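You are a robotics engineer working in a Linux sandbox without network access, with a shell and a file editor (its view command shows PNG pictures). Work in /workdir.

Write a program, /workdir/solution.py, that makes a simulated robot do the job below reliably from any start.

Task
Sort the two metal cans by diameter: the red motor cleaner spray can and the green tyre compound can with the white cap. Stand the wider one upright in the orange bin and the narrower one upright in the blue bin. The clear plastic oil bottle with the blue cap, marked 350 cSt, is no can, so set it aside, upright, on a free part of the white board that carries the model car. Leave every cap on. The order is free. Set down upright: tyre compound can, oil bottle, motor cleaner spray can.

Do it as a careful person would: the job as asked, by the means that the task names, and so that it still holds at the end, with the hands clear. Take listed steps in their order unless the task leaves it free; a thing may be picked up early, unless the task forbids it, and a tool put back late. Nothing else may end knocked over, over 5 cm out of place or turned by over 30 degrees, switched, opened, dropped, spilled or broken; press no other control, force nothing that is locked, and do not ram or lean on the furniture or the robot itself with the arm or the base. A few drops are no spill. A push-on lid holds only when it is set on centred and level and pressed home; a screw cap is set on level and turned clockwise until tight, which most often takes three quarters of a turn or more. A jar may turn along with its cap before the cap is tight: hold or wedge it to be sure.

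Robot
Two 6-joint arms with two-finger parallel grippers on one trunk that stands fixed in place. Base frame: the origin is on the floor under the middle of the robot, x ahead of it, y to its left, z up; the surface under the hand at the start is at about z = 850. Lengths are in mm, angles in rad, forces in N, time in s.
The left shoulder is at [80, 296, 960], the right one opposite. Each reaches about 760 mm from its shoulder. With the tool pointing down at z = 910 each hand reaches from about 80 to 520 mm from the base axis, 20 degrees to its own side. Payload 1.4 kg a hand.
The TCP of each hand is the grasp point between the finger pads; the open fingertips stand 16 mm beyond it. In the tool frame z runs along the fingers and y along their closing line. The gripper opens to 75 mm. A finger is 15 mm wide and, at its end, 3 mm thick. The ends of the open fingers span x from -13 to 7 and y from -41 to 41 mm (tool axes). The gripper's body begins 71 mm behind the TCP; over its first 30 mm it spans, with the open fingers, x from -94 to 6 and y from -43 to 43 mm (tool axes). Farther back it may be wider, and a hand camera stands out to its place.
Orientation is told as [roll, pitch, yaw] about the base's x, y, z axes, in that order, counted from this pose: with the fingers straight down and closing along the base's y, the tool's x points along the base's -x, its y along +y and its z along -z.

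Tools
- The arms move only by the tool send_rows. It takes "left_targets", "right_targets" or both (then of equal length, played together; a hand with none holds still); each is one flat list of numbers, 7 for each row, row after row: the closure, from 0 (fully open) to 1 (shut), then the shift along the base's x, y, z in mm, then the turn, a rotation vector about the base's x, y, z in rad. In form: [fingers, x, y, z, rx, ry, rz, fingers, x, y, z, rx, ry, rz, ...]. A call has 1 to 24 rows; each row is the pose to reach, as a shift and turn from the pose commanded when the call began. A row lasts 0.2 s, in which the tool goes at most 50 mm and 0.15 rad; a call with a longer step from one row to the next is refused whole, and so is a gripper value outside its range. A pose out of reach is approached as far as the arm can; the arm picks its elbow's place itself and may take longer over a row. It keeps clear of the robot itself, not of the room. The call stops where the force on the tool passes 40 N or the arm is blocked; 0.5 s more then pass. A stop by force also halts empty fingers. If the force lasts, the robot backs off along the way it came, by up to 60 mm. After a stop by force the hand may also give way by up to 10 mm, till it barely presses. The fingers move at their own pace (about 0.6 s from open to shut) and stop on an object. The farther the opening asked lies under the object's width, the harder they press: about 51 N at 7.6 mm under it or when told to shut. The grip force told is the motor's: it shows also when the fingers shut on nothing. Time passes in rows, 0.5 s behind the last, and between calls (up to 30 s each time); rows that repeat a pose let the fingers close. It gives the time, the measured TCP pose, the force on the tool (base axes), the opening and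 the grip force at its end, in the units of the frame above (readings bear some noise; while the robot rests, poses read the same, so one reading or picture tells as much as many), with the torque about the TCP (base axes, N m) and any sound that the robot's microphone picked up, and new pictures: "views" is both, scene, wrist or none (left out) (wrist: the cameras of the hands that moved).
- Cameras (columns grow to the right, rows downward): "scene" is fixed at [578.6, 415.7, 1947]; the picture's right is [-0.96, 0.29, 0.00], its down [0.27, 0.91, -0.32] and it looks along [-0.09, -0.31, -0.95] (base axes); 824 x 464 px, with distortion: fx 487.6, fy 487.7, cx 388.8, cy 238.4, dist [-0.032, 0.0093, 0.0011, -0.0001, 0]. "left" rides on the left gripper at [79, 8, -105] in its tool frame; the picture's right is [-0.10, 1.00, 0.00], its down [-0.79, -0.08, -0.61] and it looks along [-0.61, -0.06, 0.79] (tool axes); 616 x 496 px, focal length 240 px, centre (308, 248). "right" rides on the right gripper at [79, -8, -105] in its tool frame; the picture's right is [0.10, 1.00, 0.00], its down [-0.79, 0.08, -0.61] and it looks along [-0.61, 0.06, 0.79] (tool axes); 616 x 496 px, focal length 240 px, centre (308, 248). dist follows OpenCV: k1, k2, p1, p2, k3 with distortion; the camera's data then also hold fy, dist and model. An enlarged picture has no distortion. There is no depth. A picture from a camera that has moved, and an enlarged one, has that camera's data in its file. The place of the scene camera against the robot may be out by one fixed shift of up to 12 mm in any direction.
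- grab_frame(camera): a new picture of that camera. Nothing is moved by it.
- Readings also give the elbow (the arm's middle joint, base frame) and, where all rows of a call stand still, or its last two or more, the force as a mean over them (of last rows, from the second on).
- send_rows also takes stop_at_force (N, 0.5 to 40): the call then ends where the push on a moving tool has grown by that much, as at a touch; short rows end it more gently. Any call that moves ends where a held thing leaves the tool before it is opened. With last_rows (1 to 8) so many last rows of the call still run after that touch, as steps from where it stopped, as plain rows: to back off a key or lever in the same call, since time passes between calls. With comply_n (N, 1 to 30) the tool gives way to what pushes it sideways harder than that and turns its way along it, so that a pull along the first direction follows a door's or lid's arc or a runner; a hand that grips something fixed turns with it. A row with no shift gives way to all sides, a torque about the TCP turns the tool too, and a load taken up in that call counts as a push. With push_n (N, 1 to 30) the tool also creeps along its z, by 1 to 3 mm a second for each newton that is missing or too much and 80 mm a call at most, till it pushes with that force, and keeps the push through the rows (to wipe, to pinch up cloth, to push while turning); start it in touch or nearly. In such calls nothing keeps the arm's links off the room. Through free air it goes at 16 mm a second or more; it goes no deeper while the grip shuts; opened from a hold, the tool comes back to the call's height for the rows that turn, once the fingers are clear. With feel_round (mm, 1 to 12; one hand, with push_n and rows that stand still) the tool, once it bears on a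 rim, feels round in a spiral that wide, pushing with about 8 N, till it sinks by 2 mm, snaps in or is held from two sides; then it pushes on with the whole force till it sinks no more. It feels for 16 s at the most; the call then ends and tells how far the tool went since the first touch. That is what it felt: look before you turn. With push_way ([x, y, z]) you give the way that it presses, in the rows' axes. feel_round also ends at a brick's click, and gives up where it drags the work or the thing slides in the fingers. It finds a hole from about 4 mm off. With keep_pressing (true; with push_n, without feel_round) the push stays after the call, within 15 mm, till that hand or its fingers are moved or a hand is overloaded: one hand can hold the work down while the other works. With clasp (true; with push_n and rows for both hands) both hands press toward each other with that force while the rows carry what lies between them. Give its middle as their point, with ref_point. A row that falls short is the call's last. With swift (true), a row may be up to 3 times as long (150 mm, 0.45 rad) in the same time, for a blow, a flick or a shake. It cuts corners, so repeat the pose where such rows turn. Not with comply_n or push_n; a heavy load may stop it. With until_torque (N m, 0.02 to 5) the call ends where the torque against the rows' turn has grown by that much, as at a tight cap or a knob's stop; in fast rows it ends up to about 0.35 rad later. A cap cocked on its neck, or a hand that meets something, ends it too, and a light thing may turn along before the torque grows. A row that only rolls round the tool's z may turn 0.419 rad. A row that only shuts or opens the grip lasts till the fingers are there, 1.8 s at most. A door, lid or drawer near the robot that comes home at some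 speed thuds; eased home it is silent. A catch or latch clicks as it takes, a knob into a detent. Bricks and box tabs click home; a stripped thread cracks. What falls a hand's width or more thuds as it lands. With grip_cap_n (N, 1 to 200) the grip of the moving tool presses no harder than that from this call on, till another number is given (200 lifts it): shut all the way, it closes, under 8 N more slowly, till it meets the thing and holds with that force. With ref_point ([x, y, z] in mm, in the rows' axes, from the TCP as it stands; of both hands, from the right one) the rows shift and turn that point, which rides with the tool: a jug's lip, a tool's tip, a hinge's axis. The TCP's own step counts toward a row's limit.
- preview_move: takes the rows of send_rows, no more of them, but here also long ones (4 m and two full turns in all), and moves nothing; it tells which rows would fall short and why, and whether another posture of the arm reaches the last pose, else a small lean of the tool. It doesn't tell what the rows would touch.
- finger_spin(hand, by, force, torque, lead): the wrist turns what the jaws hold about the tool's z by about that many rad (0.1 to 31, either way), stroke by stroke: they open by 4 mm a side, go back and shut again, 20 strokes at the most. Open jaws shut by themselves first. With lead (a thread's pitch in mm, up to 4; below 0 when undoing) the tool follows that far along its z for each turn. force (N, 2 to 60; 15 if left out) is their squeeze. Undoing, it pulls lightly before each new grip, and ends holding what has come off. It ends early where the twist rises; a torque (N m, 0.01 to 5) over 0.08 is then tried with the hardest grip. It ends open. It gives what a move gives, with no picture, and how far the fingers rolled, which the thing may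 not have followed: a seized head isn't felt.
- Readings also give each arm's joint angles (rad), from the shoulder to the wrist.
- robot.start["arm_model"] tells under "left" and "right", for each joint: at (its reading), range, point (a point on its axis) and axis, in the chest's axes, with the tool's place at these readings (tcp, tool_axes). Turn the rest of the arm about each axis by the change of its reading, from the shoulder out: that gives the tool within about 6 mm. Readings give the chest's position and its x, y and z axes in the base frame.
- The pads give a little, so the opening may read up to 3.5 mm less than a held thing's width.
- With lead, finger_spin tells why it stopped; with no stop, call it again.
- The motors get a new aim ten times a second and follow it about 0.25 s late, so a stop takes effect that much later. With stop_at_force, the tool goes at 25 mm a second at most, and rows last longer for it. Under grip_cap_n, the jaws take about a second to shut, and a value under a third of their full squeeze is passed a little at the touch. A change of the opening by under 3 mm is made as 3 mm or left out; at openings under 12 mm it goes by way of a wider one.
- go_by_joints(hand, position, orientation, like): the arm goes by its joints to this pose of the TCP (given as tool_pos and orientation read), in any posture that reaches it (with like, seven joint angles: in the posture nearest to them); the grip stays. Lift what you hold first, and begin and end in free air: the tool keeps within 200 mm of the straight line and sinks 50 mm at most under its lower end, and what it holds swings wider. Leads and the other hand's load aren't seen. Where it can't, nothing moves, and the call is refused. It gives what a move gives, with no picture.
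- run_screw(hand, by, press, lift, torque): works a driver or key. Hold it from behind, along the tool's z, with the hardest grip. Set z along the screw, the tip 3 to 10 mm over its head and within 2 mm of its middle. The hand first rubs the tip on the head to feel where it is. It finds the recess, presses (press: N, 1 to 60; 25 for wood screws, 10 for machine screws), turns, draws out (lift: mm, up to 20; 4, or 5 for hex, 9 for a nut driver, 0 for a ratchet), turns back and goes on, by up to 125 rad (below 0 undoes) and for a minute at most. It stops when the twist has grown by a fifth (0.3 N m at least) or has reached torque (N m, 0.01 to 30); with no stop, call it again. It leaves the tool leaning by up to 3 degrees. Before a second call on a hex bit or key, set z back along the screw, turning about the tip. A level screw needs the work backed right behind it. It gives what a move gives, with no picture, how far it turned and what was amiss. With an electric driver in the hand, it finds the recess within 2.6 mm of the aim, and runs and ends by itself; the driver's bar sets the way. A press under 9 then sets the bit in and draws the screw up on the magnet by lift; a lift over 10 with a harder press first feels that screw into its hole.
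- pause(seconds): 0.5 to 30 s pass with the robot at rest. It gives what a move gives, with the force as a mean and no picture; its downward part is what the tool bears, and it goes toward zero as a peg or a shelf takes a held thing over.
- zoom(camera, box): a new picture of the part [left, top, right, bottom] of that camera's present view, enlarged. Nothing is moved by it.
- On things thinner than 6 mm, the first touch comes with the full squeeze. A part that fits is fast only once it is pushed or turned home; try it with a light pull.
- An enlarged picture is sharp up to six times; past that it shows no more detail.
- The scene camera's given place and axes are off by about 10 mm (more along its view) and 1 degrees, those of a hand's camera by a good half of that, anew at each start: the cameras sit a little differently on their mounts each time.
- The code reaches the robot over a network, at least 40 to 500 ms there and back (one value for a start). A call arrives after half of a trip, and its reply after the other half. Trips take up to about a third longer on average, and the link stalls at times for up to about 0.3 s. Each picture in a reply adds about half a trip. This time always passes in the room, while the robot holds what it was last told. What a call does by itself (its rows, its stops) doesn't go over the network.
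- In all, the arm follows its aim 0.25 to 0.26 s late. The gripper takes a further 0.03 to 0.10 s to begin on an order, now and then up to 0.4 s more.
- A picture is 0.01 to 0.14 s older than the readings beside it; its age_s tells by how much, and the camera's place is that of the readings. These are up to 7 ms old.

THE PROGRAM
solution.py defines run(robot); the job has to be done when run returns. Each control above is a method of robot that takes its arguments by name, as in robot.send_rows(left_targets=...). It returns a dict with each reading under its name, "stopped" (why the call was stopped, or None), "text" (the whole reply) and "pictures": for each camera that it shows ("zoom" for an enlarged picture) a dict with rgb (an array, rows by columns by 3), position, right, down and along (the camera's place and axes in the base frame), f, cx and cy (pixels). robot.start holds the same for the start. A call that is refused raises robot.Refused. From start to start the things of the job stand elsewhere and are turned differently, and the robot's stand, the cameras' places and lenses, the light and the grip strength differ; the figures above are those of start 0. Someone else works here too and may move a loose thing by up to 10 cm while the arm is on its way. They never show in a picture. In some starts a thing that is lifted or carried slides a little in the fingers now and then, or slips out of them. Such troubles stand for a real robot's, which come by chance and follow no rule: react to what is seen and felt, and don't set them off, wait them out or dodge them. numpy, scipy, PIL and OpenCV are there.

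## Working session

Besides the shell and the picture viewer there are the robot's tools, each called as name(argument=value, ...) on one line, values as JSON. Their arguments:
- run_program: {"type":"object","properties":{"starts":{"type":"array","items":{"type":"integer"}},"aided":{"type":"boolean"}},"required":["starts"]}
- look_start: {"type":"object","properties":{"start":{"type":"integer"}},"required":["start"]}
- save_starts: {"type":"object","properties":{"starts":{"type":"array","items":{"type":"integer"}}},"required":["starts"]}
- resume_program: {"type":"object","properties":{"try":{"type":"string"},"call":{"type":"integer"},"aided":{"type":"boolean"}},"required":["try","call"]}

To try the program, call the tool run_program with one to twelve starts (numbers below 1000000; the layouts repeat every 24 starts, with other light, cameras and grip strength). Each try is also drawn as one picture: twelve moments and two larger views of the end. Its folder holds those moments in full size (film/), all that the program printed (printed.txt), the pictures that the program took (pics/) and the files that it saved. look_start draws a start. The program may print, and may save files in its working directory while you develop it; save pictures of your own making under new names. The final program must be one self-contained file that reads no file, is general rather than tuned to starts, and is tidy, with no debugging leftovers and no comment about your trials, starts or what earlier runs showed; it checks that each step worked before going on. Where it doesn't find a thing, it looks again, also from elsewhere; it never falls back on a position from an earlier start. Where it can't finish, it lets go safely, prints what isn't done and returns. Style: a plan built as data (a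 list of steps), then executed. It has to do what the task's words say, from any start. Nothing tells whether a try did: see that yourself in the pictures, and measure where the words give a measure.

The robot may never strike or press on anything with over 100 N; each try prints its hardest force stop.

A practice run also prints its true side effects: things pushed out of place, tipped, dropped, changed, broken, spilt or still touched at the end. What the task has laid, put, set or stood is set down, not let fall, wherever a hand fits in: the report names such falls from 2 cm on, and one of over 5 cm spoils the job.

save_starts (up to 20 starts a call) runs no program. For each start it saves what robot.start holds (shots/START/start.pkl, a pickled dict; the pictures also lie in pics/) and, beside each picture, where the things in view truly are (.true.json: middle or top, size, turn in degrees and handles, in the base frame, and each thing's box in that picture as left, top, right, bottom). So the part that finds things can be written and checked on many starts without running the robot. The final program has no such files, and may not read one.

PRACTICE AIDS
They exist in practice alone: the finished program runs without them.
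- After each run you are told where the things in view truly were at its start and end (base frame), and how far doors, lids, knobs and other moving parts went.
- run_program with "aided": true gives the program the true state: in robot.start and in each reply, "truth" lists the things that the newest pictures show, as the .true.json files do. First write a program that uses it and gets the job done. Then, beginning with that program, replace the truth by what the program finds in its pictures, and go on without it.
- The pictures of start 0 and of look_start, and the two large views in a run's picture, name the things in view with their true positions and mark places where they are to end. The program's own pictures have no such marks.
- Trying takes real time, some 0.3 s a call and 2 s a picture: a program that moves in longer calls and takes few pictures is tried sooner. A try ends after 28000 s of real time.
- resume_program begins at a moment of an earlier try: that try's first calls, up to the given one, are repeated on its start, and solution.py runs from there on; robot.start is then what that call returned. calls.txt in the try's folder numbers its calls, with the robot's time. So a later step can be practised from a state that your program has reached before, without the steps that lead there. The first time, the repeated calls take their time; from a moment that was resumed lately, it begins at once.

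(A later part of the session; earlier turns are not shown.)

```bash
cd /workdir; cat p0_head.py p1_vision.py
```

```text
"""Sort two cans into bins by diameter and stand an oil bottle on the set-up board.

The scene camera maps the bench; each grasp and each set-down is then guided by the camera of
the hand that does it. Lengths are in mm, angles in rad, poses in the robot's base frame.
"""
from dataclasses import dataclass, field
from itertools import permutations

import cv2
import numpy as np
from scipy import ndimage
from scipy.spatial.distance import cdist
from scipy.spatial.transform import Rotation

TABLE = 850.0
UP = np.array([0.0, 0.0, 1.0])
DOWN = np.diag([-1.0, 1.0, -1.0])
SIDE = {"left": 1, "right": -1}


def turn(vector):
    return Rotation.from_rotvec(vector).as_matrix()


def turn_between(start, end):
    return Rotation.from_matrix(end @ start.T).as_rotvec()


def about_z(angle):
    return turn(np.multiply.outer(angle, UP))


def unit(vector):
    return vector / (np.linalg.norm(vector, axis=-1, keepdims=True) + 1e-9)


def tipping(start, end):
    """The shortest turn that takes one direction to another."""
    axis = np.cross(start, end)
    return turn(unit(axis) * np.arctan2(np.linalg.norm(axis), start @ end))


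def angle_between(first, second):
    return np.arccos(np.clip(unit(first) @ unit(second), -1, 1))


@dataclass
class Pose:
    pos: np.ndarray
    rot: np.ndarray = field(default_factory=lambda: np.eye(3))

    def __matmul__(self, other):
        return Pose(self.pos + self.rot @ other.pos, self.rot @ other.rot)

    def inverse(self):
        return Pose(-self.rot.T @ self.pos, self.rot.T)

    def apply(self, points):
        return self.pos + np.asarray(points) @ self.rot.T

    def shifted(self, shift):
        return Pose(self.pos + shift, self.rot)

    @property
    def axis(self):
        return self.rot[:, 2]


# ---------------------------------------------------------------- pictures and edge models

LIGHT, RED, ORANGE, BLUE, GREEN, YELLOW = range(6)
CONTRAST = np.array([0.2, 0.2, 0.15, 0.15, 0.06, 0.1])


class View:
    """A picture as white-balanced colour channels, with its camera."""

    def __init__(self, picture, correction=None):
        self.data = picture
        axes = np.column_stack([picture[name] for name in ("right", "down", "along")])
        self.camera = Pose(np.array(picture["position"], float), axes)
        if correction is not None:
            self.camera = correction @ self.camera
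        rgb = cv2.GaussianBlur(picture["rgb"].astype(np.float32), (0, 0), 0.7)
        pixels = rgb[::4, ::4].reshape(-1, 3)
        plain = pixels[(pixels.min(1) > 50) & (pixels.max(1) < 248) & (np.ptp(pixels, axis=1) < 0.3 * pixels.max(1))]
        if len(plain) > 50:
            cast = np.median(plain / plain.sum(1, keepdims=True), axis=0)
            rgb = np.minimum(rgb * (cast.max() / cast), 255)
        r, g, b = np.moveaxis(rgb / np.percentile(rgb.mean(2), 85), 2, 0)
        self.channels = np.maximum(0, np.stack([
            (r + g + b) / 3, r - g - 3 * np.maximum(g - b, 0), np.minimum(r - g, 2 * (g - b)),
            b - r, np.minimum(g - r, 2 * (g - b)), np.minimum(r, g) - b]))
        self.size = np.array(rgb.shape[1::-1])

    def project(self, points):
        local = (points - self.camera.pos) @ self.camera.rot
        depth = np.maximum(local[..., 2], 1.0)
        x, y = local[..., 0] / depth, local[..., 1] / depth
        if "dist" in self.data:
            k1, k2, p1, p2, k3 = self.data["dist"]
            rr = np.minimum(x * x + y * y, 2.0)
            scale = 1 + rr * (k1 + rr * (k2 + rr * k3))
            x, y = (x * scale + 2 * p1 * x * y + p2 * (rr + 2 * x * x),
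                    y * scale + 2 * p2 * x * y + p1 * (rr + 2 * y * y))
        focal = self.data["f"]
        return np.stack([focal * x + self.data["cx"], self.data.get("fy", focal) * y + self.data["cy"]], -1) - 0.5

    def contains(self, pixels):
        return ((pixels > 2) & (pixels < self.size - 3)).all(-1)

    def sample(self, channel, pixels):
        index = np.stack(np.broadcast_arrays(channel, pixels[..., 1], pixels[..., 0]))
        return ndimage.map_coordinates(self.channels, index, order=1, mode="nearest")

    def pixels_per_mm(self, point):
        return self.data["f"] / np.linalg.norm(point - self.camera.pos)


def vectors(x, y, z):
    return np.stack(np.broadcast_arrays(x, y, z), -1).astype(np.float32)


class Round:
    """A body of revolution, standing on its origin, described by the edges that it shows.

    sides: (z0, z1, radius, channel), stretches of the outline that have this colour inside
    bands: (z, radius, channel, sign), rings where the colour begins (+1) or ends (-1) going up
    discs: (z, radius, channel, sign), circles seen from above with more (+1) or less (-1) inside
    """

    def __init__(self, radius, height, sides, bands, discs):
        self.radius, self.height = radius, height
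        rows = []
        for z0, z1, r, channel in sides:
            rows += [(z, r, 0, s, -1, 0, channel) for z in np.linspace(z0, z1, 3 + int((z1 - z0) / 5)) for s in (-1, 1)]
        for z, r, channel, sign in bands:
            rows += [(z, r, 0, s, 0, sign, channel) for s in np.linspace(-0.75, 0.75, 9)]
        for z, r, channel, sign in discs:
            rows += [(z, r, a, 0, -sign, 0, channel) for a in np.linspace(0.1, 6.1, 24)]
        self.rows = np.array(rows, np.float32)
        self.channel = self.rows[:, 6].astype(int)

    def edges(self, eyes, pick=slice(None)):
        """Points, directions toward more colour, tangents and visibility, seen from each eye."""
        z, r, fixed, share, outward, upward, _ = self.rows[pick].T
        away = np.hypot(eyes[:, :1], eyes[:, 1:2]) + 1e-3
        angle = np.arctan2(eyes[:, 1:2], eyes[:, :1]) + fixed + share * np.arccos(np.minimum(r / away, 1))
        cos, sin = np.cos(angle), np.sin(angle)
        side, disc = np.abs(share) == 1, fixed > 0
        slope = np.arctan2(away, eyes[:, 2:] - z)
        tangents = vectors(-sin * ~side, cos * ~side, side)
        seen = np.where(disc, slope < 0.7, slope > 0.3)
        return vectors(r * cos, r * sin, z), vectors(outward * cos, outward * sin, upward), tangents, seen


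class Box:
    """A box standing on its origin, described by level edges on its four sides.

    lines: (z, inset, facing, channel, sign); an edge shows where its side faces the camera
    (facing 1), faces away (-1) or either (0), with more (+1) or less (-1) of the colour inside
    disc: (x, y, z, radius), a light circle on its top
    """

    def __init__(self, size, height, lines, spacing, disc=None):
        self.half, self.height = np.array(size) / 2, height
        self.radius = np.hypot(*self.half)
        rows = []
        for z, inset, facing, channel, sign in lines:
            half = self.half - inset
            for a, b in ((1, 0), (-1, 0), (0, 1), (0, -1)):
                reach = half[abs(a)] - 8
                rows += [(a * half[0] + abs(b) * t, b * half[1] + abs(a) * t, z, a, b, facing, sign, channel)
                         for t in np.linspace(-reach, reach, int(2 * reach / spacing))]
        if disc:
            x, y, z, r = disc
            rows += [(x + r * np.cos(t), y + r * np.sin(t), z, np.cos(t), np.sin(t), 0, 1, LIGHT)
                     for t in np.linspace(-1.9, 1.9, 50)]
        self.rows = np.array(rows, np.float32)
        self.channel = self.rows[:, 7].astype(int)

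    def edges(self, eyes, pick=slice(None)):
        x, y, z, a, b, facing, sign, _ = self.rows[pick].T
        dx, dy, dz = eyes[:, :1] - x, eyes[:, 1:2] - y, eyes[:, 2:] - z
        seen = facing * (dx * a + dy * b) >= 0
        rise = (self.height - z) / np.maximum(dz, 1)
        through_top = (np.abs(x + rise * dx) < self.half[0] - 4) & (np.abs(y + rise * dy) < self.half[1] - 4)
        seen &= (facing >= 0) | (z == self.height) | through_top
        x, a, b = (np.broadcast_to(part, seen.shape) for part in (x, a, b))
        return vectors(x, y, z), vectors(-a * sign, -b * sign, 0), vectors(-b, a, 0), seen


def parts_bin(colour):
    return Box((95, 150), 50, spacing=9, lines=[
        (50, 0, -1, colour, 1), (0, 1, 1, colour, 1), (50, 0, 1, LIGHT, 1), (3, 4, -1, LIGHT, 1)])


class Fingers:
    """The outline of the open fingers near their tips, in the tool frame: dark on a lighter ground."""

    LINES = (((-6.5, 36.9, 10.0), (-40.5, 38.9, -27.0), -1),
             ((7.5, 40.0, 13.0), (7.5, 42.9, -3.0), 1),
             ((7.5, 44.0, -11.0), (7.5, 56.5, -41.0), 1))

    def __init__(self):
        rows = []
        for s in (-1, 1):
            for start, end, outward in self.LINES:
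                start, end = np.array(start) * [1, s, 1], np.array(end) * [1, s, 1]
                rows += [(point, (0, s * outward, 0), unit(end - start)) for point in np.linspace(start, end, 10)]
        self.rows = np.array(rows, np.float32)
        self.channel = np.full(len(rows), LIGHT)

    def edges(self, eyes, pick=slice(None)):
        rows = np.broadcast_to(self.rows[pick], (len(eyes),) + self.rows[pick].shape)
        return rows[:, :, 0], rows[:, :, 1], rows[:, :, 2], np.ones(rows.shape[:2], bool)


def placed_edges(view, shape, positions, rotations, hidden=None, pick=slice(None)):
    """A shape's edges at many poses, in the base frame, and which of them the picture shows."""
    eyes = np.einsum("kji,kj->ki", rotations, view.camera.pos - positions)
    *local, seen = shape.edges(eyes, pick)
    points, inward, tangents = (part @ rotations.transpose(0, 2, 1) for part in local)
    points = points + positions[:, None]
    seen = seen & view.contains(view.project(points))
    if hidden is not None:
        seen &= ~hidden(points)
    return points, inward, tangents, seen


def match(view, shape, positions, rotations, width, hidden=None, pick=slice(None)):
    """How well each pose agrees with the picture, up to 1, by the contrast across its edges."""
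    channel = shape.channel[pick]
    scores = []
    for i in range(0, len(positions), 4000):
        points, inward, _, seen = placed_edges(view, shape, positions[i:i + 4000], rotations[i:i + 4000], hidden, pick)
        inside, outside = (view.sample(channel, view.project(points + s * width * inward)) for s in (1, -1))
        agreement = np.tanh((inside - outside) / CONTRAST[channel]) * seen
        scores.append(agreement.sum(1) / (seen.sum(1) + 0.08 * len(channel)))
    return np.concatenate(scores)


def search(view, shape, positions, rotations, width, count=1, hidden=None):
    """The best few poses, well apart, out of every position combined with every rotation."""
    rotations = np.reshape(rotations, (-1, 3, 3))
    positions, rotations = np.repeat(positions, len(rotations), 0), np.tile(rotations, (len(positions), 1, 1))
    if len(positions) > 6000:
        rough = match(view, shape, positions, rotations, width, hidden, slice(None, None, 5))
        keep = np.argsort(-rough)[:5000]
        positions, rotations = positions[keep], rotations[keep]
    scores = match(view, shape, positions, rotations, width, hidden)
    found = []
    while len(found) < count and np.isfinite(scores.max()):
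        best = scores.argmax()
        found.append(Pose(positions[best], rotations[best]))
        scores[np.linalg.norm(positions - positions[best], axis=1) < 30] = -np.inf
    return found


def fit(view, shape, pose, slack, hidden=None, prior=None, pivot=None, reaches=(8, 6, 4, 3, 2, 1.5)):
    """Refine a pose by drawing its edges onto those of the picture; gives the pose and its score.

    slack: how far the pose may be from the prior, as three shifts and three turns about the pivot
    """
    prior = prior or pose
    anchor = np.zeros(3) if pivot is None else prior.inverse().apply(pivot)
    stiffness = np.diag(1 / np.square(np.maximum(slack, 1e-4)))
    for reach in reaches:
        points, inward, tangents, seen = (
            part[0] for part in placed_edges(view, shape, pose.pos[None], pose.rot[None], hidden))
        points, inward, tangents, channel = points[seen], inward[seen], tangents[seen], shape.channel[seen]
        if len(points) < 8:
            return pose, 0.0
        pixels = view.project(points)
        normals = unit(view.project(points + tangents) - pixels)[:, ::-1] * [1, -1]
        normals *= np.sign(((view.project(points + inward) - pixels) * normals).sum(1))[:, None]
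        span = max(2.0, reach * view.pixels_per_mm(points.mean(0)))
        steps = np.linspace(-span, span, 41)
        lines = pixels[:, None] + steps[:, None] * normals[:, None]
        rise = (view.sample(channel[:, None], lines + 1.2 * normals[:, None])
                - view.sample(channel[:, None], lines - 1.2 * normals[:, None]))
        best = (rise * (1 - 0.4 * (steps / span) ** 2)).argmax(1)
        strength = np.clip(rise[np.arange(len(best)), best] / (0.6 * CONTRAST[channel]), 0, 1) ** 2
        strength *= (best > 0) & (best < len(steps) - 1)
        centre = pose.apply(anchor)
        by_shift = np.stack([((view.project(points + e) - pixels) * normals).sum(1) for e in np.eye(3)], 1)
        jacobian = np.hstack([by_shift, np.cross(points - centre, by_shift)])
        offset = np.r_[centre - prior.apply(anchor), turn_between(prior.rot, pose.rot)]
        change = np.zeros(6)
        for tolerance in (span, span / 2, span / 4, span / 4):
            weights = strength / (1 + ((steps[best] - jacobian @ change) / max(tolerance, 0.7)) ** 2) ** 2 / 2
            change = np.linalg.solve((jacobian.T * weights) @ jacobian + stiffness,
                                     (jacobian.T * weights) @ steps[best] - stiffness @ offset)
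        rot = turn(change[3:]) @ pose.rot
        pose = Pose(centre + change[:3] - rot @ anchor, rot)
    width = max(2.0, 2 / view.pixels_per_mm(pose.pos))
    return pose, match(view, shape, pose.pos[None], pose.rot[None], width, hidden)[0]


def grid(low, high, step):
    """Points between two corners, at most one step apart."""
    axes = [np.linspace(a, b, 1 + int(np.ceil((b - a) / step))) for a, b in zip(low, high)]
    return np.stack(np.meshgrid(*axes), -1).reshape(-1, 3)


SPRAY_CAN = Round(33, 193, sides=[(8, 62, 32.4, RED), (114, 149, 32.4, RED)],
                  bands=[(4.2, 32.4, RED, 1), (66.8, 32.4, RED, -1), (110, 32.4, RED, 1), (154.2, 32.4, RED, -1)],
                  discs=[(159, 30, LIGHT, -1), (177, 16.5, LIGHT, 1)])
TYRE_CAN = Round(26, 94, sides=[(13, 46, 25.8, GREEN), (56, 65, 25.8, GREEN)],
                 bands=[(7.2, 25.8, LIGHT, 1), (9.8, 25.8, YELLOW, -1), (49.5, 25.8, YELLOW, 1),
                        (52.5, 25.8, LIGHT, -1), (68.3, 25.8, LIGHT, 1), (68.3, 25.8, GREEN, -1)],
                 discs=[(93, 17.5, LIGHT, 1), (71, 24, LIGHT, -1)])
OIL_BOTTLE = Round(18.5, 113, sides=[(60.5, 68.5, 18, BLUE), (99, 110, 12.7, BLUE)],
                   bands=[(15, 18, YELLOW, -1), (58.6, 18, BLUE, 1), (70.5, 18, BLUE, -1), (97, 12.7, BLUE, 1)],
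                   discs=[(112.6, 12.7, BLUE, 1)])
ORANGE_BIN, BLUE_BIN = parts_bin(ORANGE), parts_bin(BLUE)
BOARD = Box((419, 295), 17, spacing=12, lines=[(17, 0, 0, LIGHT, 1)])
CHEST_PLATE = Box((238, 853), 40, spacing=18, disc=(-86.6, 0, 44, 43.2),
                  lines=[(40, 0, -1, LIGHT, -1), (40, 0, 1, LIGHT, 1)])
CHEST_PLATE_POSE = Pose(np.array([49.3, 0.0, 834.0]))
FINGERS = Fingers()
```

```bash
cd /workdir; cat p2_arm.py p3_bench.py
```

```text
# ---------------------------------------------------------------- reach and clearance

OPEN = 75.0
UPPER_ARM, FOREARM, FOREARM_BEND, WRIST_LINK = 264.0, 252.3, 0.24, 74.0
WRIST = np.array([-43.5, 0.0, -166.6])
SHOULDER_OUT, SHOULDER_HEIGHT = 20.0, 960.0
LOW_THINGS = TABLE + 58
WANTED_CLEARANCE = 25.0


class Setback(Exception):
    """A step did not work; the bench has to be looked at afresh."""


def arm_base(side):
    return np.array([60.0, 300.0 * SIDE[side], 0.0])


def bearing(side, point):
    away = point - arm_base(side)
    return np.arctan2(away[1], away[0])


def aim(yaw, pitch):
    """The tool's axes with the fingers raised from straight down by pitch, toward yaw."""
    return about_z(yaw) @ turn([0, -pitch, 0]) @ DOWN


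def reach_margin(side, positions, rotations):
    """How far the joints stay from their limits at each tool pose; below 0 is out of reach."""
    wrist = positions + rotations @ WRIST - arm_base(side)
    out = unit(wrist * [1, 1, 0])
    across = np.cross(UP, out)
    along = rotations[..., 2]
    sway = np.arcsin(np.clip((along * across).sum(-1), -1, 1))
    pitch = np.arctan2((along * out).sum(-1), along[..., 2]) % (2 * np.pi)
    roll = np.arctan2(-(rotations[..., 0] * across).sum(-1), (rotations[..., 1] * across).sum(-1))
    ahead = (wrist * out).sum(-1) - SHOULDER_OUT - WRIST_LINK * np.sin(pitch)
    above = wrist[..., 2] - SHOULDER_HEIGHT - WRIST_LINK * np.cos(pitch)
    span = np.hypot(ahead, above)
    upper = np.arctan2(ahead, above) - np.arccos(
        np.clip((UPPER_ARM ** 2 + span ** 2 - FOREARM ** 2) / (2 * UPPER_ARM * span), -1, 1))
    fore = np.arctan2(ahead - UPPER_ARM * np.sin(upper), above - UPPER_ARM * np.cos(upper))
    return np.min([(UPPER_ARM + FOREARM - 4 - span) / 100, (span - 120) / 100, upper + 1.45,
                   1.48 - np.abs(pitch - fore - FOREARM_BEND), 1.48 - np.abs(sway), 2.0 - np.abs(roll)], axis=0)


def within_reach(side, pose):
    """The pose, drawn in toward its arm's base as far as it takes to reach it with ease."""
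    inward = unit((arm_base(side) - pose.pos) * [1, 1, 0])
    positions = pose.pos + np.arange(0, 250, 5)[:, None] * inward
    good = reach_margin(side, positions, np.broadcast_to(pose.rot, (len(positions), 3, 3))) > 0.1
    return Pose(positions[good.argmax()], pose.rot)


def sweep(path):
    """Closely spaced positions and rotations along a path of poses."""
    positions, rotations = [], []
    for start, end in zip(path, path[1:]):
        shift, rotation = end.pos - start.pos, turn_between(start.rot, end.rot)
        share = np.linspace(0, 1, 2 + int(max(np.linalg.norm(shift) / 14, np.linalg.norm(rotation) / 0.1)))[:, None]
        positions.append(start.pos + share * shift)
        rotations.append(turn(share * rotation) @ start.rot)
    return np.concatenate(positions), np.concatenate(rotations)


def hand_balls(gap):
    """The hand as balls (x, y, z, radius, may go low) in the tool frame."""
    finger = [(2, 2, 11, 4), (-8, 2, 11, 4), (1, 3, -3, 5), (-16, 3, -5, 5), (-2, 7, -22, 8), (-28, 6, -24, 8),
              (-5, 11, -46, 13), (-35, 10, -48, 13), (-62, 6, -48, 10), (-85, 6, -60, 10)]
    balls = [(x, s * (gap / 2 + y), z, r, 1) for x, y, z, r in finger for s in (-1, 1)]
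    balls += [(x, y, -84, 18, 0) for x in (-10, -45, -80) for y in (-30, 0, 30)]
    balls += [(-44, 0, z, r, 0) for z, r in ((-120, 35), (-165, 35), (-205, 42), (-245, 45))]
    balls += [(-100, 0, -166, 35, 0), (20, 0, -110, 8, 0), (50, 0, -110, 8, 0), (85, 0, -113, 19, 0)]
    return np.array(balls, float)


def load_balls(shape, held):
    """A held thing's skin as small balls in the tool frame."""
    angle, z = np.meshgrid(np.arange(10) * np.pi / 5, np.linspace(0, shape.height - 25, 5))
    points = held.apply(vectors(shape.radius * np.cos(angle), shape.radius * np.sin(angle), z).reshape(-1, 3))
    return np.column_stack([points, np.ones(len(points)), np.zeros(len(points))])


def clearance(side, path, balls, pillars, low=LOW_THINGS):
    """The least gap between the balls on a path and the pillars (x, y, radius, top), or -100 out of reach.

    Whatever may not go low also has to stay above the level of small, unmapped things.
    """
    positions, rotations = sweep(path)
    if reach_margin(side, positions, rotations).min() < 0:
        return -100.0
    centres = positions[:, None] + balls[:, :3] @ rotations.transpose(0, 2, 1)
    bottoms = centres[..., 2] - balls[:, 3]
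    gap = min(WANTED_CLEARANCE, (bottoms - np.where(balls[:, 4] > 0, -np.inf, low)).min())
    near = bottoms < pillars[:, 3].max() + WANTED_CLEARANCE
    centres, radii = centres[near], np.broadcast_to(balls[:, 3], near.shape)[near]
    for top in np.unique(pillars[:, 3]):
        group, close = pillars[pillars[:, 3] == top], centres[:, 2] - radii < top + WANTED_CLEARANCE
        if close.any():
            beside = (cdist(centres[close, :2], group[:, :2]) - group[:, 2]).min(1)
            above = centres[close, 2] - top
            apart = np.where((beside > 0) & (above > 0), np.hypot(beside, above), np.maximum(beside, above))
            gap = min(gap, (apart - radii[close]).min())
    return gap


def route(side, start, goal, balls, pillars):
    """The lowest clear way from start to goal, as waypoints, and its clearance.

    It rises, crosses, if need be on a curve nearer to the robot, and comes down.
    """
    best = ([goal], -np.inf)
    floor = max(start.pos[2], goal.pos[2])
    for height in np.arange(floor, max(floor + 1, 1260), 25):
        up, over = (within_reach(side, Pose(np.r_[end.pos[:2], height], end.rot)) for end in (start, goal))
        middle = Pose((up.pos + over.pos) / 2, turn(turn_between(up.rot, over.rot) / 2) @ up.rot)
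        inward = unit((arm_base(side) - middle.pos) * [1, 1, 0])
        for detour in ([], [middle.shifted(70 * inward)], [middle.shifted(-70 * inward)]):
            path = [up, *detour, over, goal]
            gap = clearance(side, [start] + path, balls, pillars)
            if gap > best[1] + 2:
                best = (path, gap)
            if gap > WANTED_CLEARANCE - 3:
                return best
    return best


def behind_capsule(eye, points, start, end, radius):
    """Which points a rod of this radius hides from the eye."""
    rays, rod, offset = points - eye, end - start, start - eye
    rr, rd, dd = (rays * rays).sum(-1), rays @ rod, rod @ rod
    along_rod = np.clip((rd * (rays @ offset) - rr * (offset @ rod)) / (rr * dd - rd * rd + 1e-9), 0, 1)
    nearest = offset + along_rod[..., None] * rod
    along_ray = np.clip((nearest * rays).sum(-1) / rr, 0, 1)
    return np.linalg.norm(nearest - along_ray[..., None] * rays, axis=-1) < radius


# ---------------------------------------------------------------- the hands


class Hand:
    """One arm. Poses are true poses: the motors' reading, corrected by what the camera has seen."""

    def __init__(self, robot, side, readings):
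        self.robot, self.side, self.readings = robot, side, readings
        self.error = Pose(np.zeros(3))
        self.mount = Pose(np.zeros(3))
        self.closure = 0.0
        self.load = None
        self.held = None
        base = arm_base(side)
        self.rest = Pose(base + [110, 240 * SIDE[side], 1130], aim(1.14 * SIDE[side], 0.7))

    def read(self, readings=None):
        readings = readings or self.readings
        rot = Rotation.from_euler("xyz", readings[self.side + "_orientation"]).as_matrix() @ DOWN
        return Pose(np.array(readings[self.side + "_tool_pos"], float), rot)

    @property
    def pose(self):
        return self.read() @ self.error

    @property
    def gap(self):
        return self.readings[self.side + "_finger_gap"]

    def balls(self):
        balls = hand_balls(self.gap)
        return np.vstack([balls, load_balls(self.load.shape, self.held)]) if self.load else balls

    def send(self, rows, **options):
        targets = [float(value) for row in rows for value in (self.closure, *row)]
        reply = self.robot.send_rows(**{self.side + "_targets": targets}, views="none", **options)
        self.readings.update(reply)
        trace("send", self, reply)
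        return reply["stopped"]

    def go(self, target, step=35.0, **options):
        """One straight, eased move; gives the reason if it was stopped."""
        start, end = self.read(), target @ self.error.inverse()
        change = np.r_[end.pos - start.pos, turn_between(start.rot, end.rot)]
        count = int(np.ceil(max(np.linalg.norm(change[:3]) / step, np.linalg.norm(change[3:]) / (step / 320), 1)))
        shares = np.cumsum([0.5] + [1.0] * (count - 1) + [0.5]) / count
        for first in range(0, len(shares), 24):
            done = shares[first - 1] if first else 0
            stopped = self.send(np.outer(shares[first:first + 24] - done, change), **options)
            if stopped:
                return stopped
        return None

    def move(self, target, step=35.0, tolerance=10.0):
        """Go to a pose and make up for the joints' friction."""
        for _ in range(3):
            stopped = self.go(target, step)
            if stopped:
                raise Setback(f"the {self.side} arm was stopped: {stopped}")
            if self.load and self.gap < 8:
                raise Setback(f"the {self.load.name} is no longer in the hand")
            if np.linalg.norm(self.pose.pos - target.pos) < tolerance:
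                break

    def follow(self, path, step=35.0):
        for waypoint in path:
            if np.linalg.norm(self.pose.pos - waypoint.pos) > 5 or angle_between(self.pose.axis, waypoint.axis) > 0.03:
                self.move(waypoint, step)

    def set_gap(self, gap, **options):
        self.closure = float(np.clip(1 - gap / OPEN, 0, 1))
        self.send(np.zeros((4, 6)), **options)

    def view(self):
        reply = self.robot.grab_frame(camera=self.side)
        self.readings.update(reply)
        return View(reply["pictures"][self.side], self.pose @ self.mount @ self.read().inverse())

    def calibrate(self):
        """Find how the camera really sits on the hand from where it sees the open fingers."""
        tries = []
        for reply in (self.robot.grab_frame(camera=self.side), self.robot.start):
            view, tool = View(reply["pictures"][self.side]), self.read(reply)
            guess, = search(view, FINGERS, tool.pos + grid([-18] * 3, [18] * 3, 3), tool.rot, 2)
            seen, score = fit(view, FINGERS, guess, [8] * 3 + [0.01] * 3, prior=tool, reaches=(4, 3, 2, 1.5))
            tries.append((score, seen.inverse() @ tool))
        score, mount = max(tries, key=lambda found: found[0])
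        trace("mount", self.side, [t[0] for t in tries], [t[1].pos for t in tries])
        if score > 0.5:
            self.mount = mount

    def hides(self, eye, points):
        """Which points lie behind the fingers or the load, seen from the eye."""
        tool = self.pose.inverse()
        start, ends = tool.apply(eye), tool.apply(points)
        hidden = np.zeros(points.shape[:-1], bool)
        for y in np.outer([-1, 1], [self.gap / 2 + 2, self.gap / 2 + 8]).ravel():
            share = (y - start[1]) / (ends[..., 1] - start[1] + 1e-6)
            x, z = (start[i] + share * (ends[..., i] - start[i]) for i in (0, 2))
            hidden |= (share > 0) & (share < 1) & (z < 19) & (x < 10) & (x > z - 35)
        return hidden

    def trust(self, seen, actual):
        """Correct the hand's pose so that something seen at one pose comes to lie at its actual one."""
        self.error = self.read().inverse() @ actual @ seen.inverse() @ self.pose


# ---------------------------------------------------------------- the bench

WORK_AREA = ([285, -640, TABLE], [720, 640, TABLE])
CAR_TOP = TABLE + 85
SCENE_SCORE, HAND_SCORE = 0.33, 0.35


@dataclass(eq=False)
class Thing:
    name: str
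    shape: object
    grip_height: float = 0.0
    grip_force: float = 200.0
    pose: Pose = None
    diameter: float = 0.0
    goal: "Thing" = None

    def pillars(self, pose=None):
        """The room that it takes up, as upright pillars (x, y, radius, top)."""
        pose, shape = pose or self.pose, self.shape
        if isinstance(shape, Box):
            points = pose.apply(shape.rows[shape.rows[:, 2] == shape.height, :3])[:, :2]
            return np.unique(np.column_stack([points, np.tile([1, TABLE + shape.height], (len(points), 1))]), axis=0)
        points = pose.apply(np.outer(np.linspace(0, shape.height, 9), UP))
        top = points[:, 2].max() + shape.radius * np.hypot(*pose.axis[:2])
        return np.column_stack([points[:, :2], np.tile([shape.radius, top], (9, 1))])

    def hides(self, eye, points, pose=None):
        pose, shape = pose or self.pose, self.shape
        ends = pose.apply(np.outer([0.4 * shape.radius, shape.height - shape.radius], UP))
        return behind_capsule(eye, points, *ends, shape.radius + 3)


class Bench:
    """What stands where, as the scene camera shows it."""

    def __init__(self, robot):
        self.robot = robot
        self.spray_can = Thing("motor cleaner spray can", SPRAY_CAN, grip_height=122)
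        self.tyre_can = Thing("tyre compound can", TYRE_CAN, grip_height=54)
        self.bottle = Thing("oil bottle", OIL_BOTTLE, grip_height=62)
        self.orange_bin, self.blue_bin = Thing("orange bin", ORANGE_BIN), Thing("blue bin", BLUE_BIN)
        self.board = Thing("white board", BOARD)
        self.items = [self.spray_can, self.tyre_can, self.bottle]
        self.bins = [self.orange_bin, self.blue_bin]
        self.correction = None
        self.overview = None
        self.spots, self.clutter = np.zeros((0, 3)), np.zeros((0, 4))

    def pillars(self, without=(), poses=None):
        """Everything in the way, some things left out and some at other poses."""
        things = [thing for thing in self.items + self.bins if thing.pose and thing not in without]
        return np.vstack([self.clutter] + [thing.pillars((poses or {}).get(thing)) for thing in things])

    def take_overview(self):
        picture = self.robot.grab_frame(camera="scene")["pictures"]["scene"]
        if self.correction is None:
            view, plate = View(picture), CHEST_PLATE_POSE
            guess, = search(view, CHEST_PLATE, plate.pos + grid([-80, -80, 0], [80, 80, 0], 4), plate.rot, 6)
            seen, score = fit(view, CHEST_PLATE, guess, [9, 9, 14] + [0.017] * 3, prior=plate,
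                              pivot=view.camera.pos, reaches=(20, 15, 10, 8, 6, 4, 3))
            trace("plate", score, seen.pos - plate.pos)
            if score > SCENE_SCORE:
                self.correction = plate @ seen.inverse()
        self.overview = View(picture, self.correction)

    def close_up(self, point, extent):
        """An enlarged view of what lies within this extent of a point."""
        view = self.overview
        half = max(38, extent * view.pixels_per_mm(point))
        centre = np.clip(view.project(point), 10, view.size - 10)
        box = np.r_[np.maximum(centre - half, 0), np.minimum(centre + half, view.size)]
        reply = self.robot.zoom(camera="scene", box=[int(value) for value in box])
        return View(reply["pictures"]["zoom"], self.correction)

    def hidden_for(self, thing, view):
        """A test for points that the other containers hide."""
        others = [item for item in self.items if item.pose and item is not thing]
        return lambda points: np.any([np.zeros(points.shape[:-1], bool)]
                                     + [item.hides(view.camera.pos, points) for item in others], axis=0)

    def inspect(self, thing, guess):
        """Fit a thing near a guessed pose in an enlarged view; gives the pose, its score and the view."""
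        shape = thing.shape
        view = self.close_up(guess.apply(shape.height / 2 * UP), shape.radius + 55)
        if isinstance(shape, Box):
            hidden, slack = self.hidden_for(thing, view), [10, 10, 1, 0.01, 0.01, 0.2]
            turns = about_z(np.linspace(-0.15, 0.15, 5)) @ guess.rot
        else:
            hidden, slack, turns = None, [10, 10, 1, 0.035, 0.035, 0], np.eye(3)
        guess, = search(view, shape, guess.pos + grid([-20, -20, 0], [20, 20, 0], 2), turns, 2.5, hidden=hidden)
        pose, score = fit(view, shape, guess, slack, hidden, reaches=(4, 3, 2, 1.5))
        trace("inspect", thing.name, pose.pos, pose.axis, score)
        return pose, score, view

    def guesses(self, thing):
        """Where a thing may be: where it was, then the best matches in the overview."""
        if thing.pose:
            yield thing.pose
        if isinstance(thing.shape, Box):
            positions, turns, width = grid(*WORK_AREA, 7), about_z(np.arange(16) * np.pi / 16), 6
        else:
            positions, turns, width = grid(*WORK_AREA, 3), np.eye(3), 3
            for other in self.items:
                if other is not thing and other.pose:
                    positions = positions[np.linalg.norm(positions - other.pose.pos, axis=1) > 35]
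        yield from search(self.overview, thing.shape, positions, turns, width, count=5)

    def find(self, thing):
        best = (None, SCENE_SCORE, None)
        for guess in self.guesses(thing):
            found = self.inspect(thing, guess)
            best = max(best, found, key=lambda result: result[1])
            if best[1] > 0.47:
                break
        thing.pose, _, view = best
        if thing.pose and thing in self.items and not thing.diameter:
            thing.diameter = self.measure(thing, view)

    @staticmethod
    def measure(thing, view):
        """A standing container's diameter, from how large it appears."""
        scales = np.linspace(0.8, 1.25, 46)
        top = thing.pose.apply(thing.shape.height * 0.85 * UP)
        positions = thing.pose.pos + np.outer(1 / scales - 1, top - view.camera.pos)
        scores = match(view, thing.shape, positions, np.tile(thing.pose.rot, (len(scales), 1, 1)), 1.0)
        return 2 * thing.shape.radius * scales[scores.argmax()]

    def map_board(self):
        """Find the board, what stands on it, and the free spots for the bottle."""
        view = self.overview
        positions = grid([620, -450, TABLE], [950, 450, TABLE], 8)
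        guess, = search(view, BOARD, positions, about_z(np.linspace(-0.3, 0.3, 11)), 8)
        view = self.close_up(guess.apply([-70, 0, 17]), 230)
        pose, score = fit(view, BOARD, guess, [15, 15, 1, 0.005, 0.005, 0.1], reaches=(12, 8, 6, 4, 3))
        trace("board", pose.pos, score)
        if score < SCENE_SCORE:
            return
        self.board.pose = pose
        cell = 3.0
        x, y = np.meshgrid(*(np.arange(-half + 4, half - 3, cell) for half in BOARD.half), indexing="ij")
        points = pose.apply(vectors(x, y, BOARD.height))
        pixels = view.project(points)
        light, shown = view.sample(LIGHT, pixels), view.contains(pixels)
        coloured = np.max([view.sample(channel, pixels) for channel in (RED, BLUE, YELLOW)], axis=0) > 0.2
        free = shown & ~coloured & (light > 0.68 * np.percentile(light[shown], 85))
        taken = ndimage.binary_opening(~free, np.ones((2, 2)))
        if self.bottle.pose:
            taken &= ~self.bottle.hides(view.camera.pos, points)
        self.clutter = np.array([(*point[:2], 4, CAR_TOP) for point in points[::2, ::2][taken[::2, ::2]]]).reshape(-1, 4)
        room = ndimage.distance_transform_edt(np.pad(~taken, 1))[1:-1, 1:-1] * cell
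        peaks = (room > 30) & (room >= np.minimum(ndimage.maximum_filter(room, (1, 15)), 42))
        spots = []
        for index in np.argsort(points[peaks][:, 0] - 2 * np.minimum(room[peaks], 42)):
            if all(np.linalg.norm(points[peaks][index] - spot) > 22 for spot in spots):
                spots.append(points[peaks][index])
        self.spots = np.array(spots[:10]).reshape(-1, 3)
        trace("spots", self.spots)

    def survey(self):
        self.take_overview()
        for thing in self.items + self.bins:
            self.find(thing)
        self.map_board()

    def assign_goals(self):
        """The wider can goes to the orange bin, the narrower to the blue one, the bottle to the board."""
        self.bottle.goal = self.board
        cans = sorted((self.spray_can, self.tyre_can), key=lambda can: can.diameter or 2 * can.shape.radius)
        cans[0].goal, cans[1].goal = self.blue_bin, self.orange_bin

    def is_done(self, item):
        if not (item.pose and item.goal.pose) or angle_between(item.pose.axis, UP) > 0.15:
            return False
        offset = np.abs(item.goal.pose.inverse().apply(item.pose.pos)[:2])
        return bool((offset < item.goal.shape.half - item.shape.radius + (0 if item is self.bottle else 6)).all())
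```

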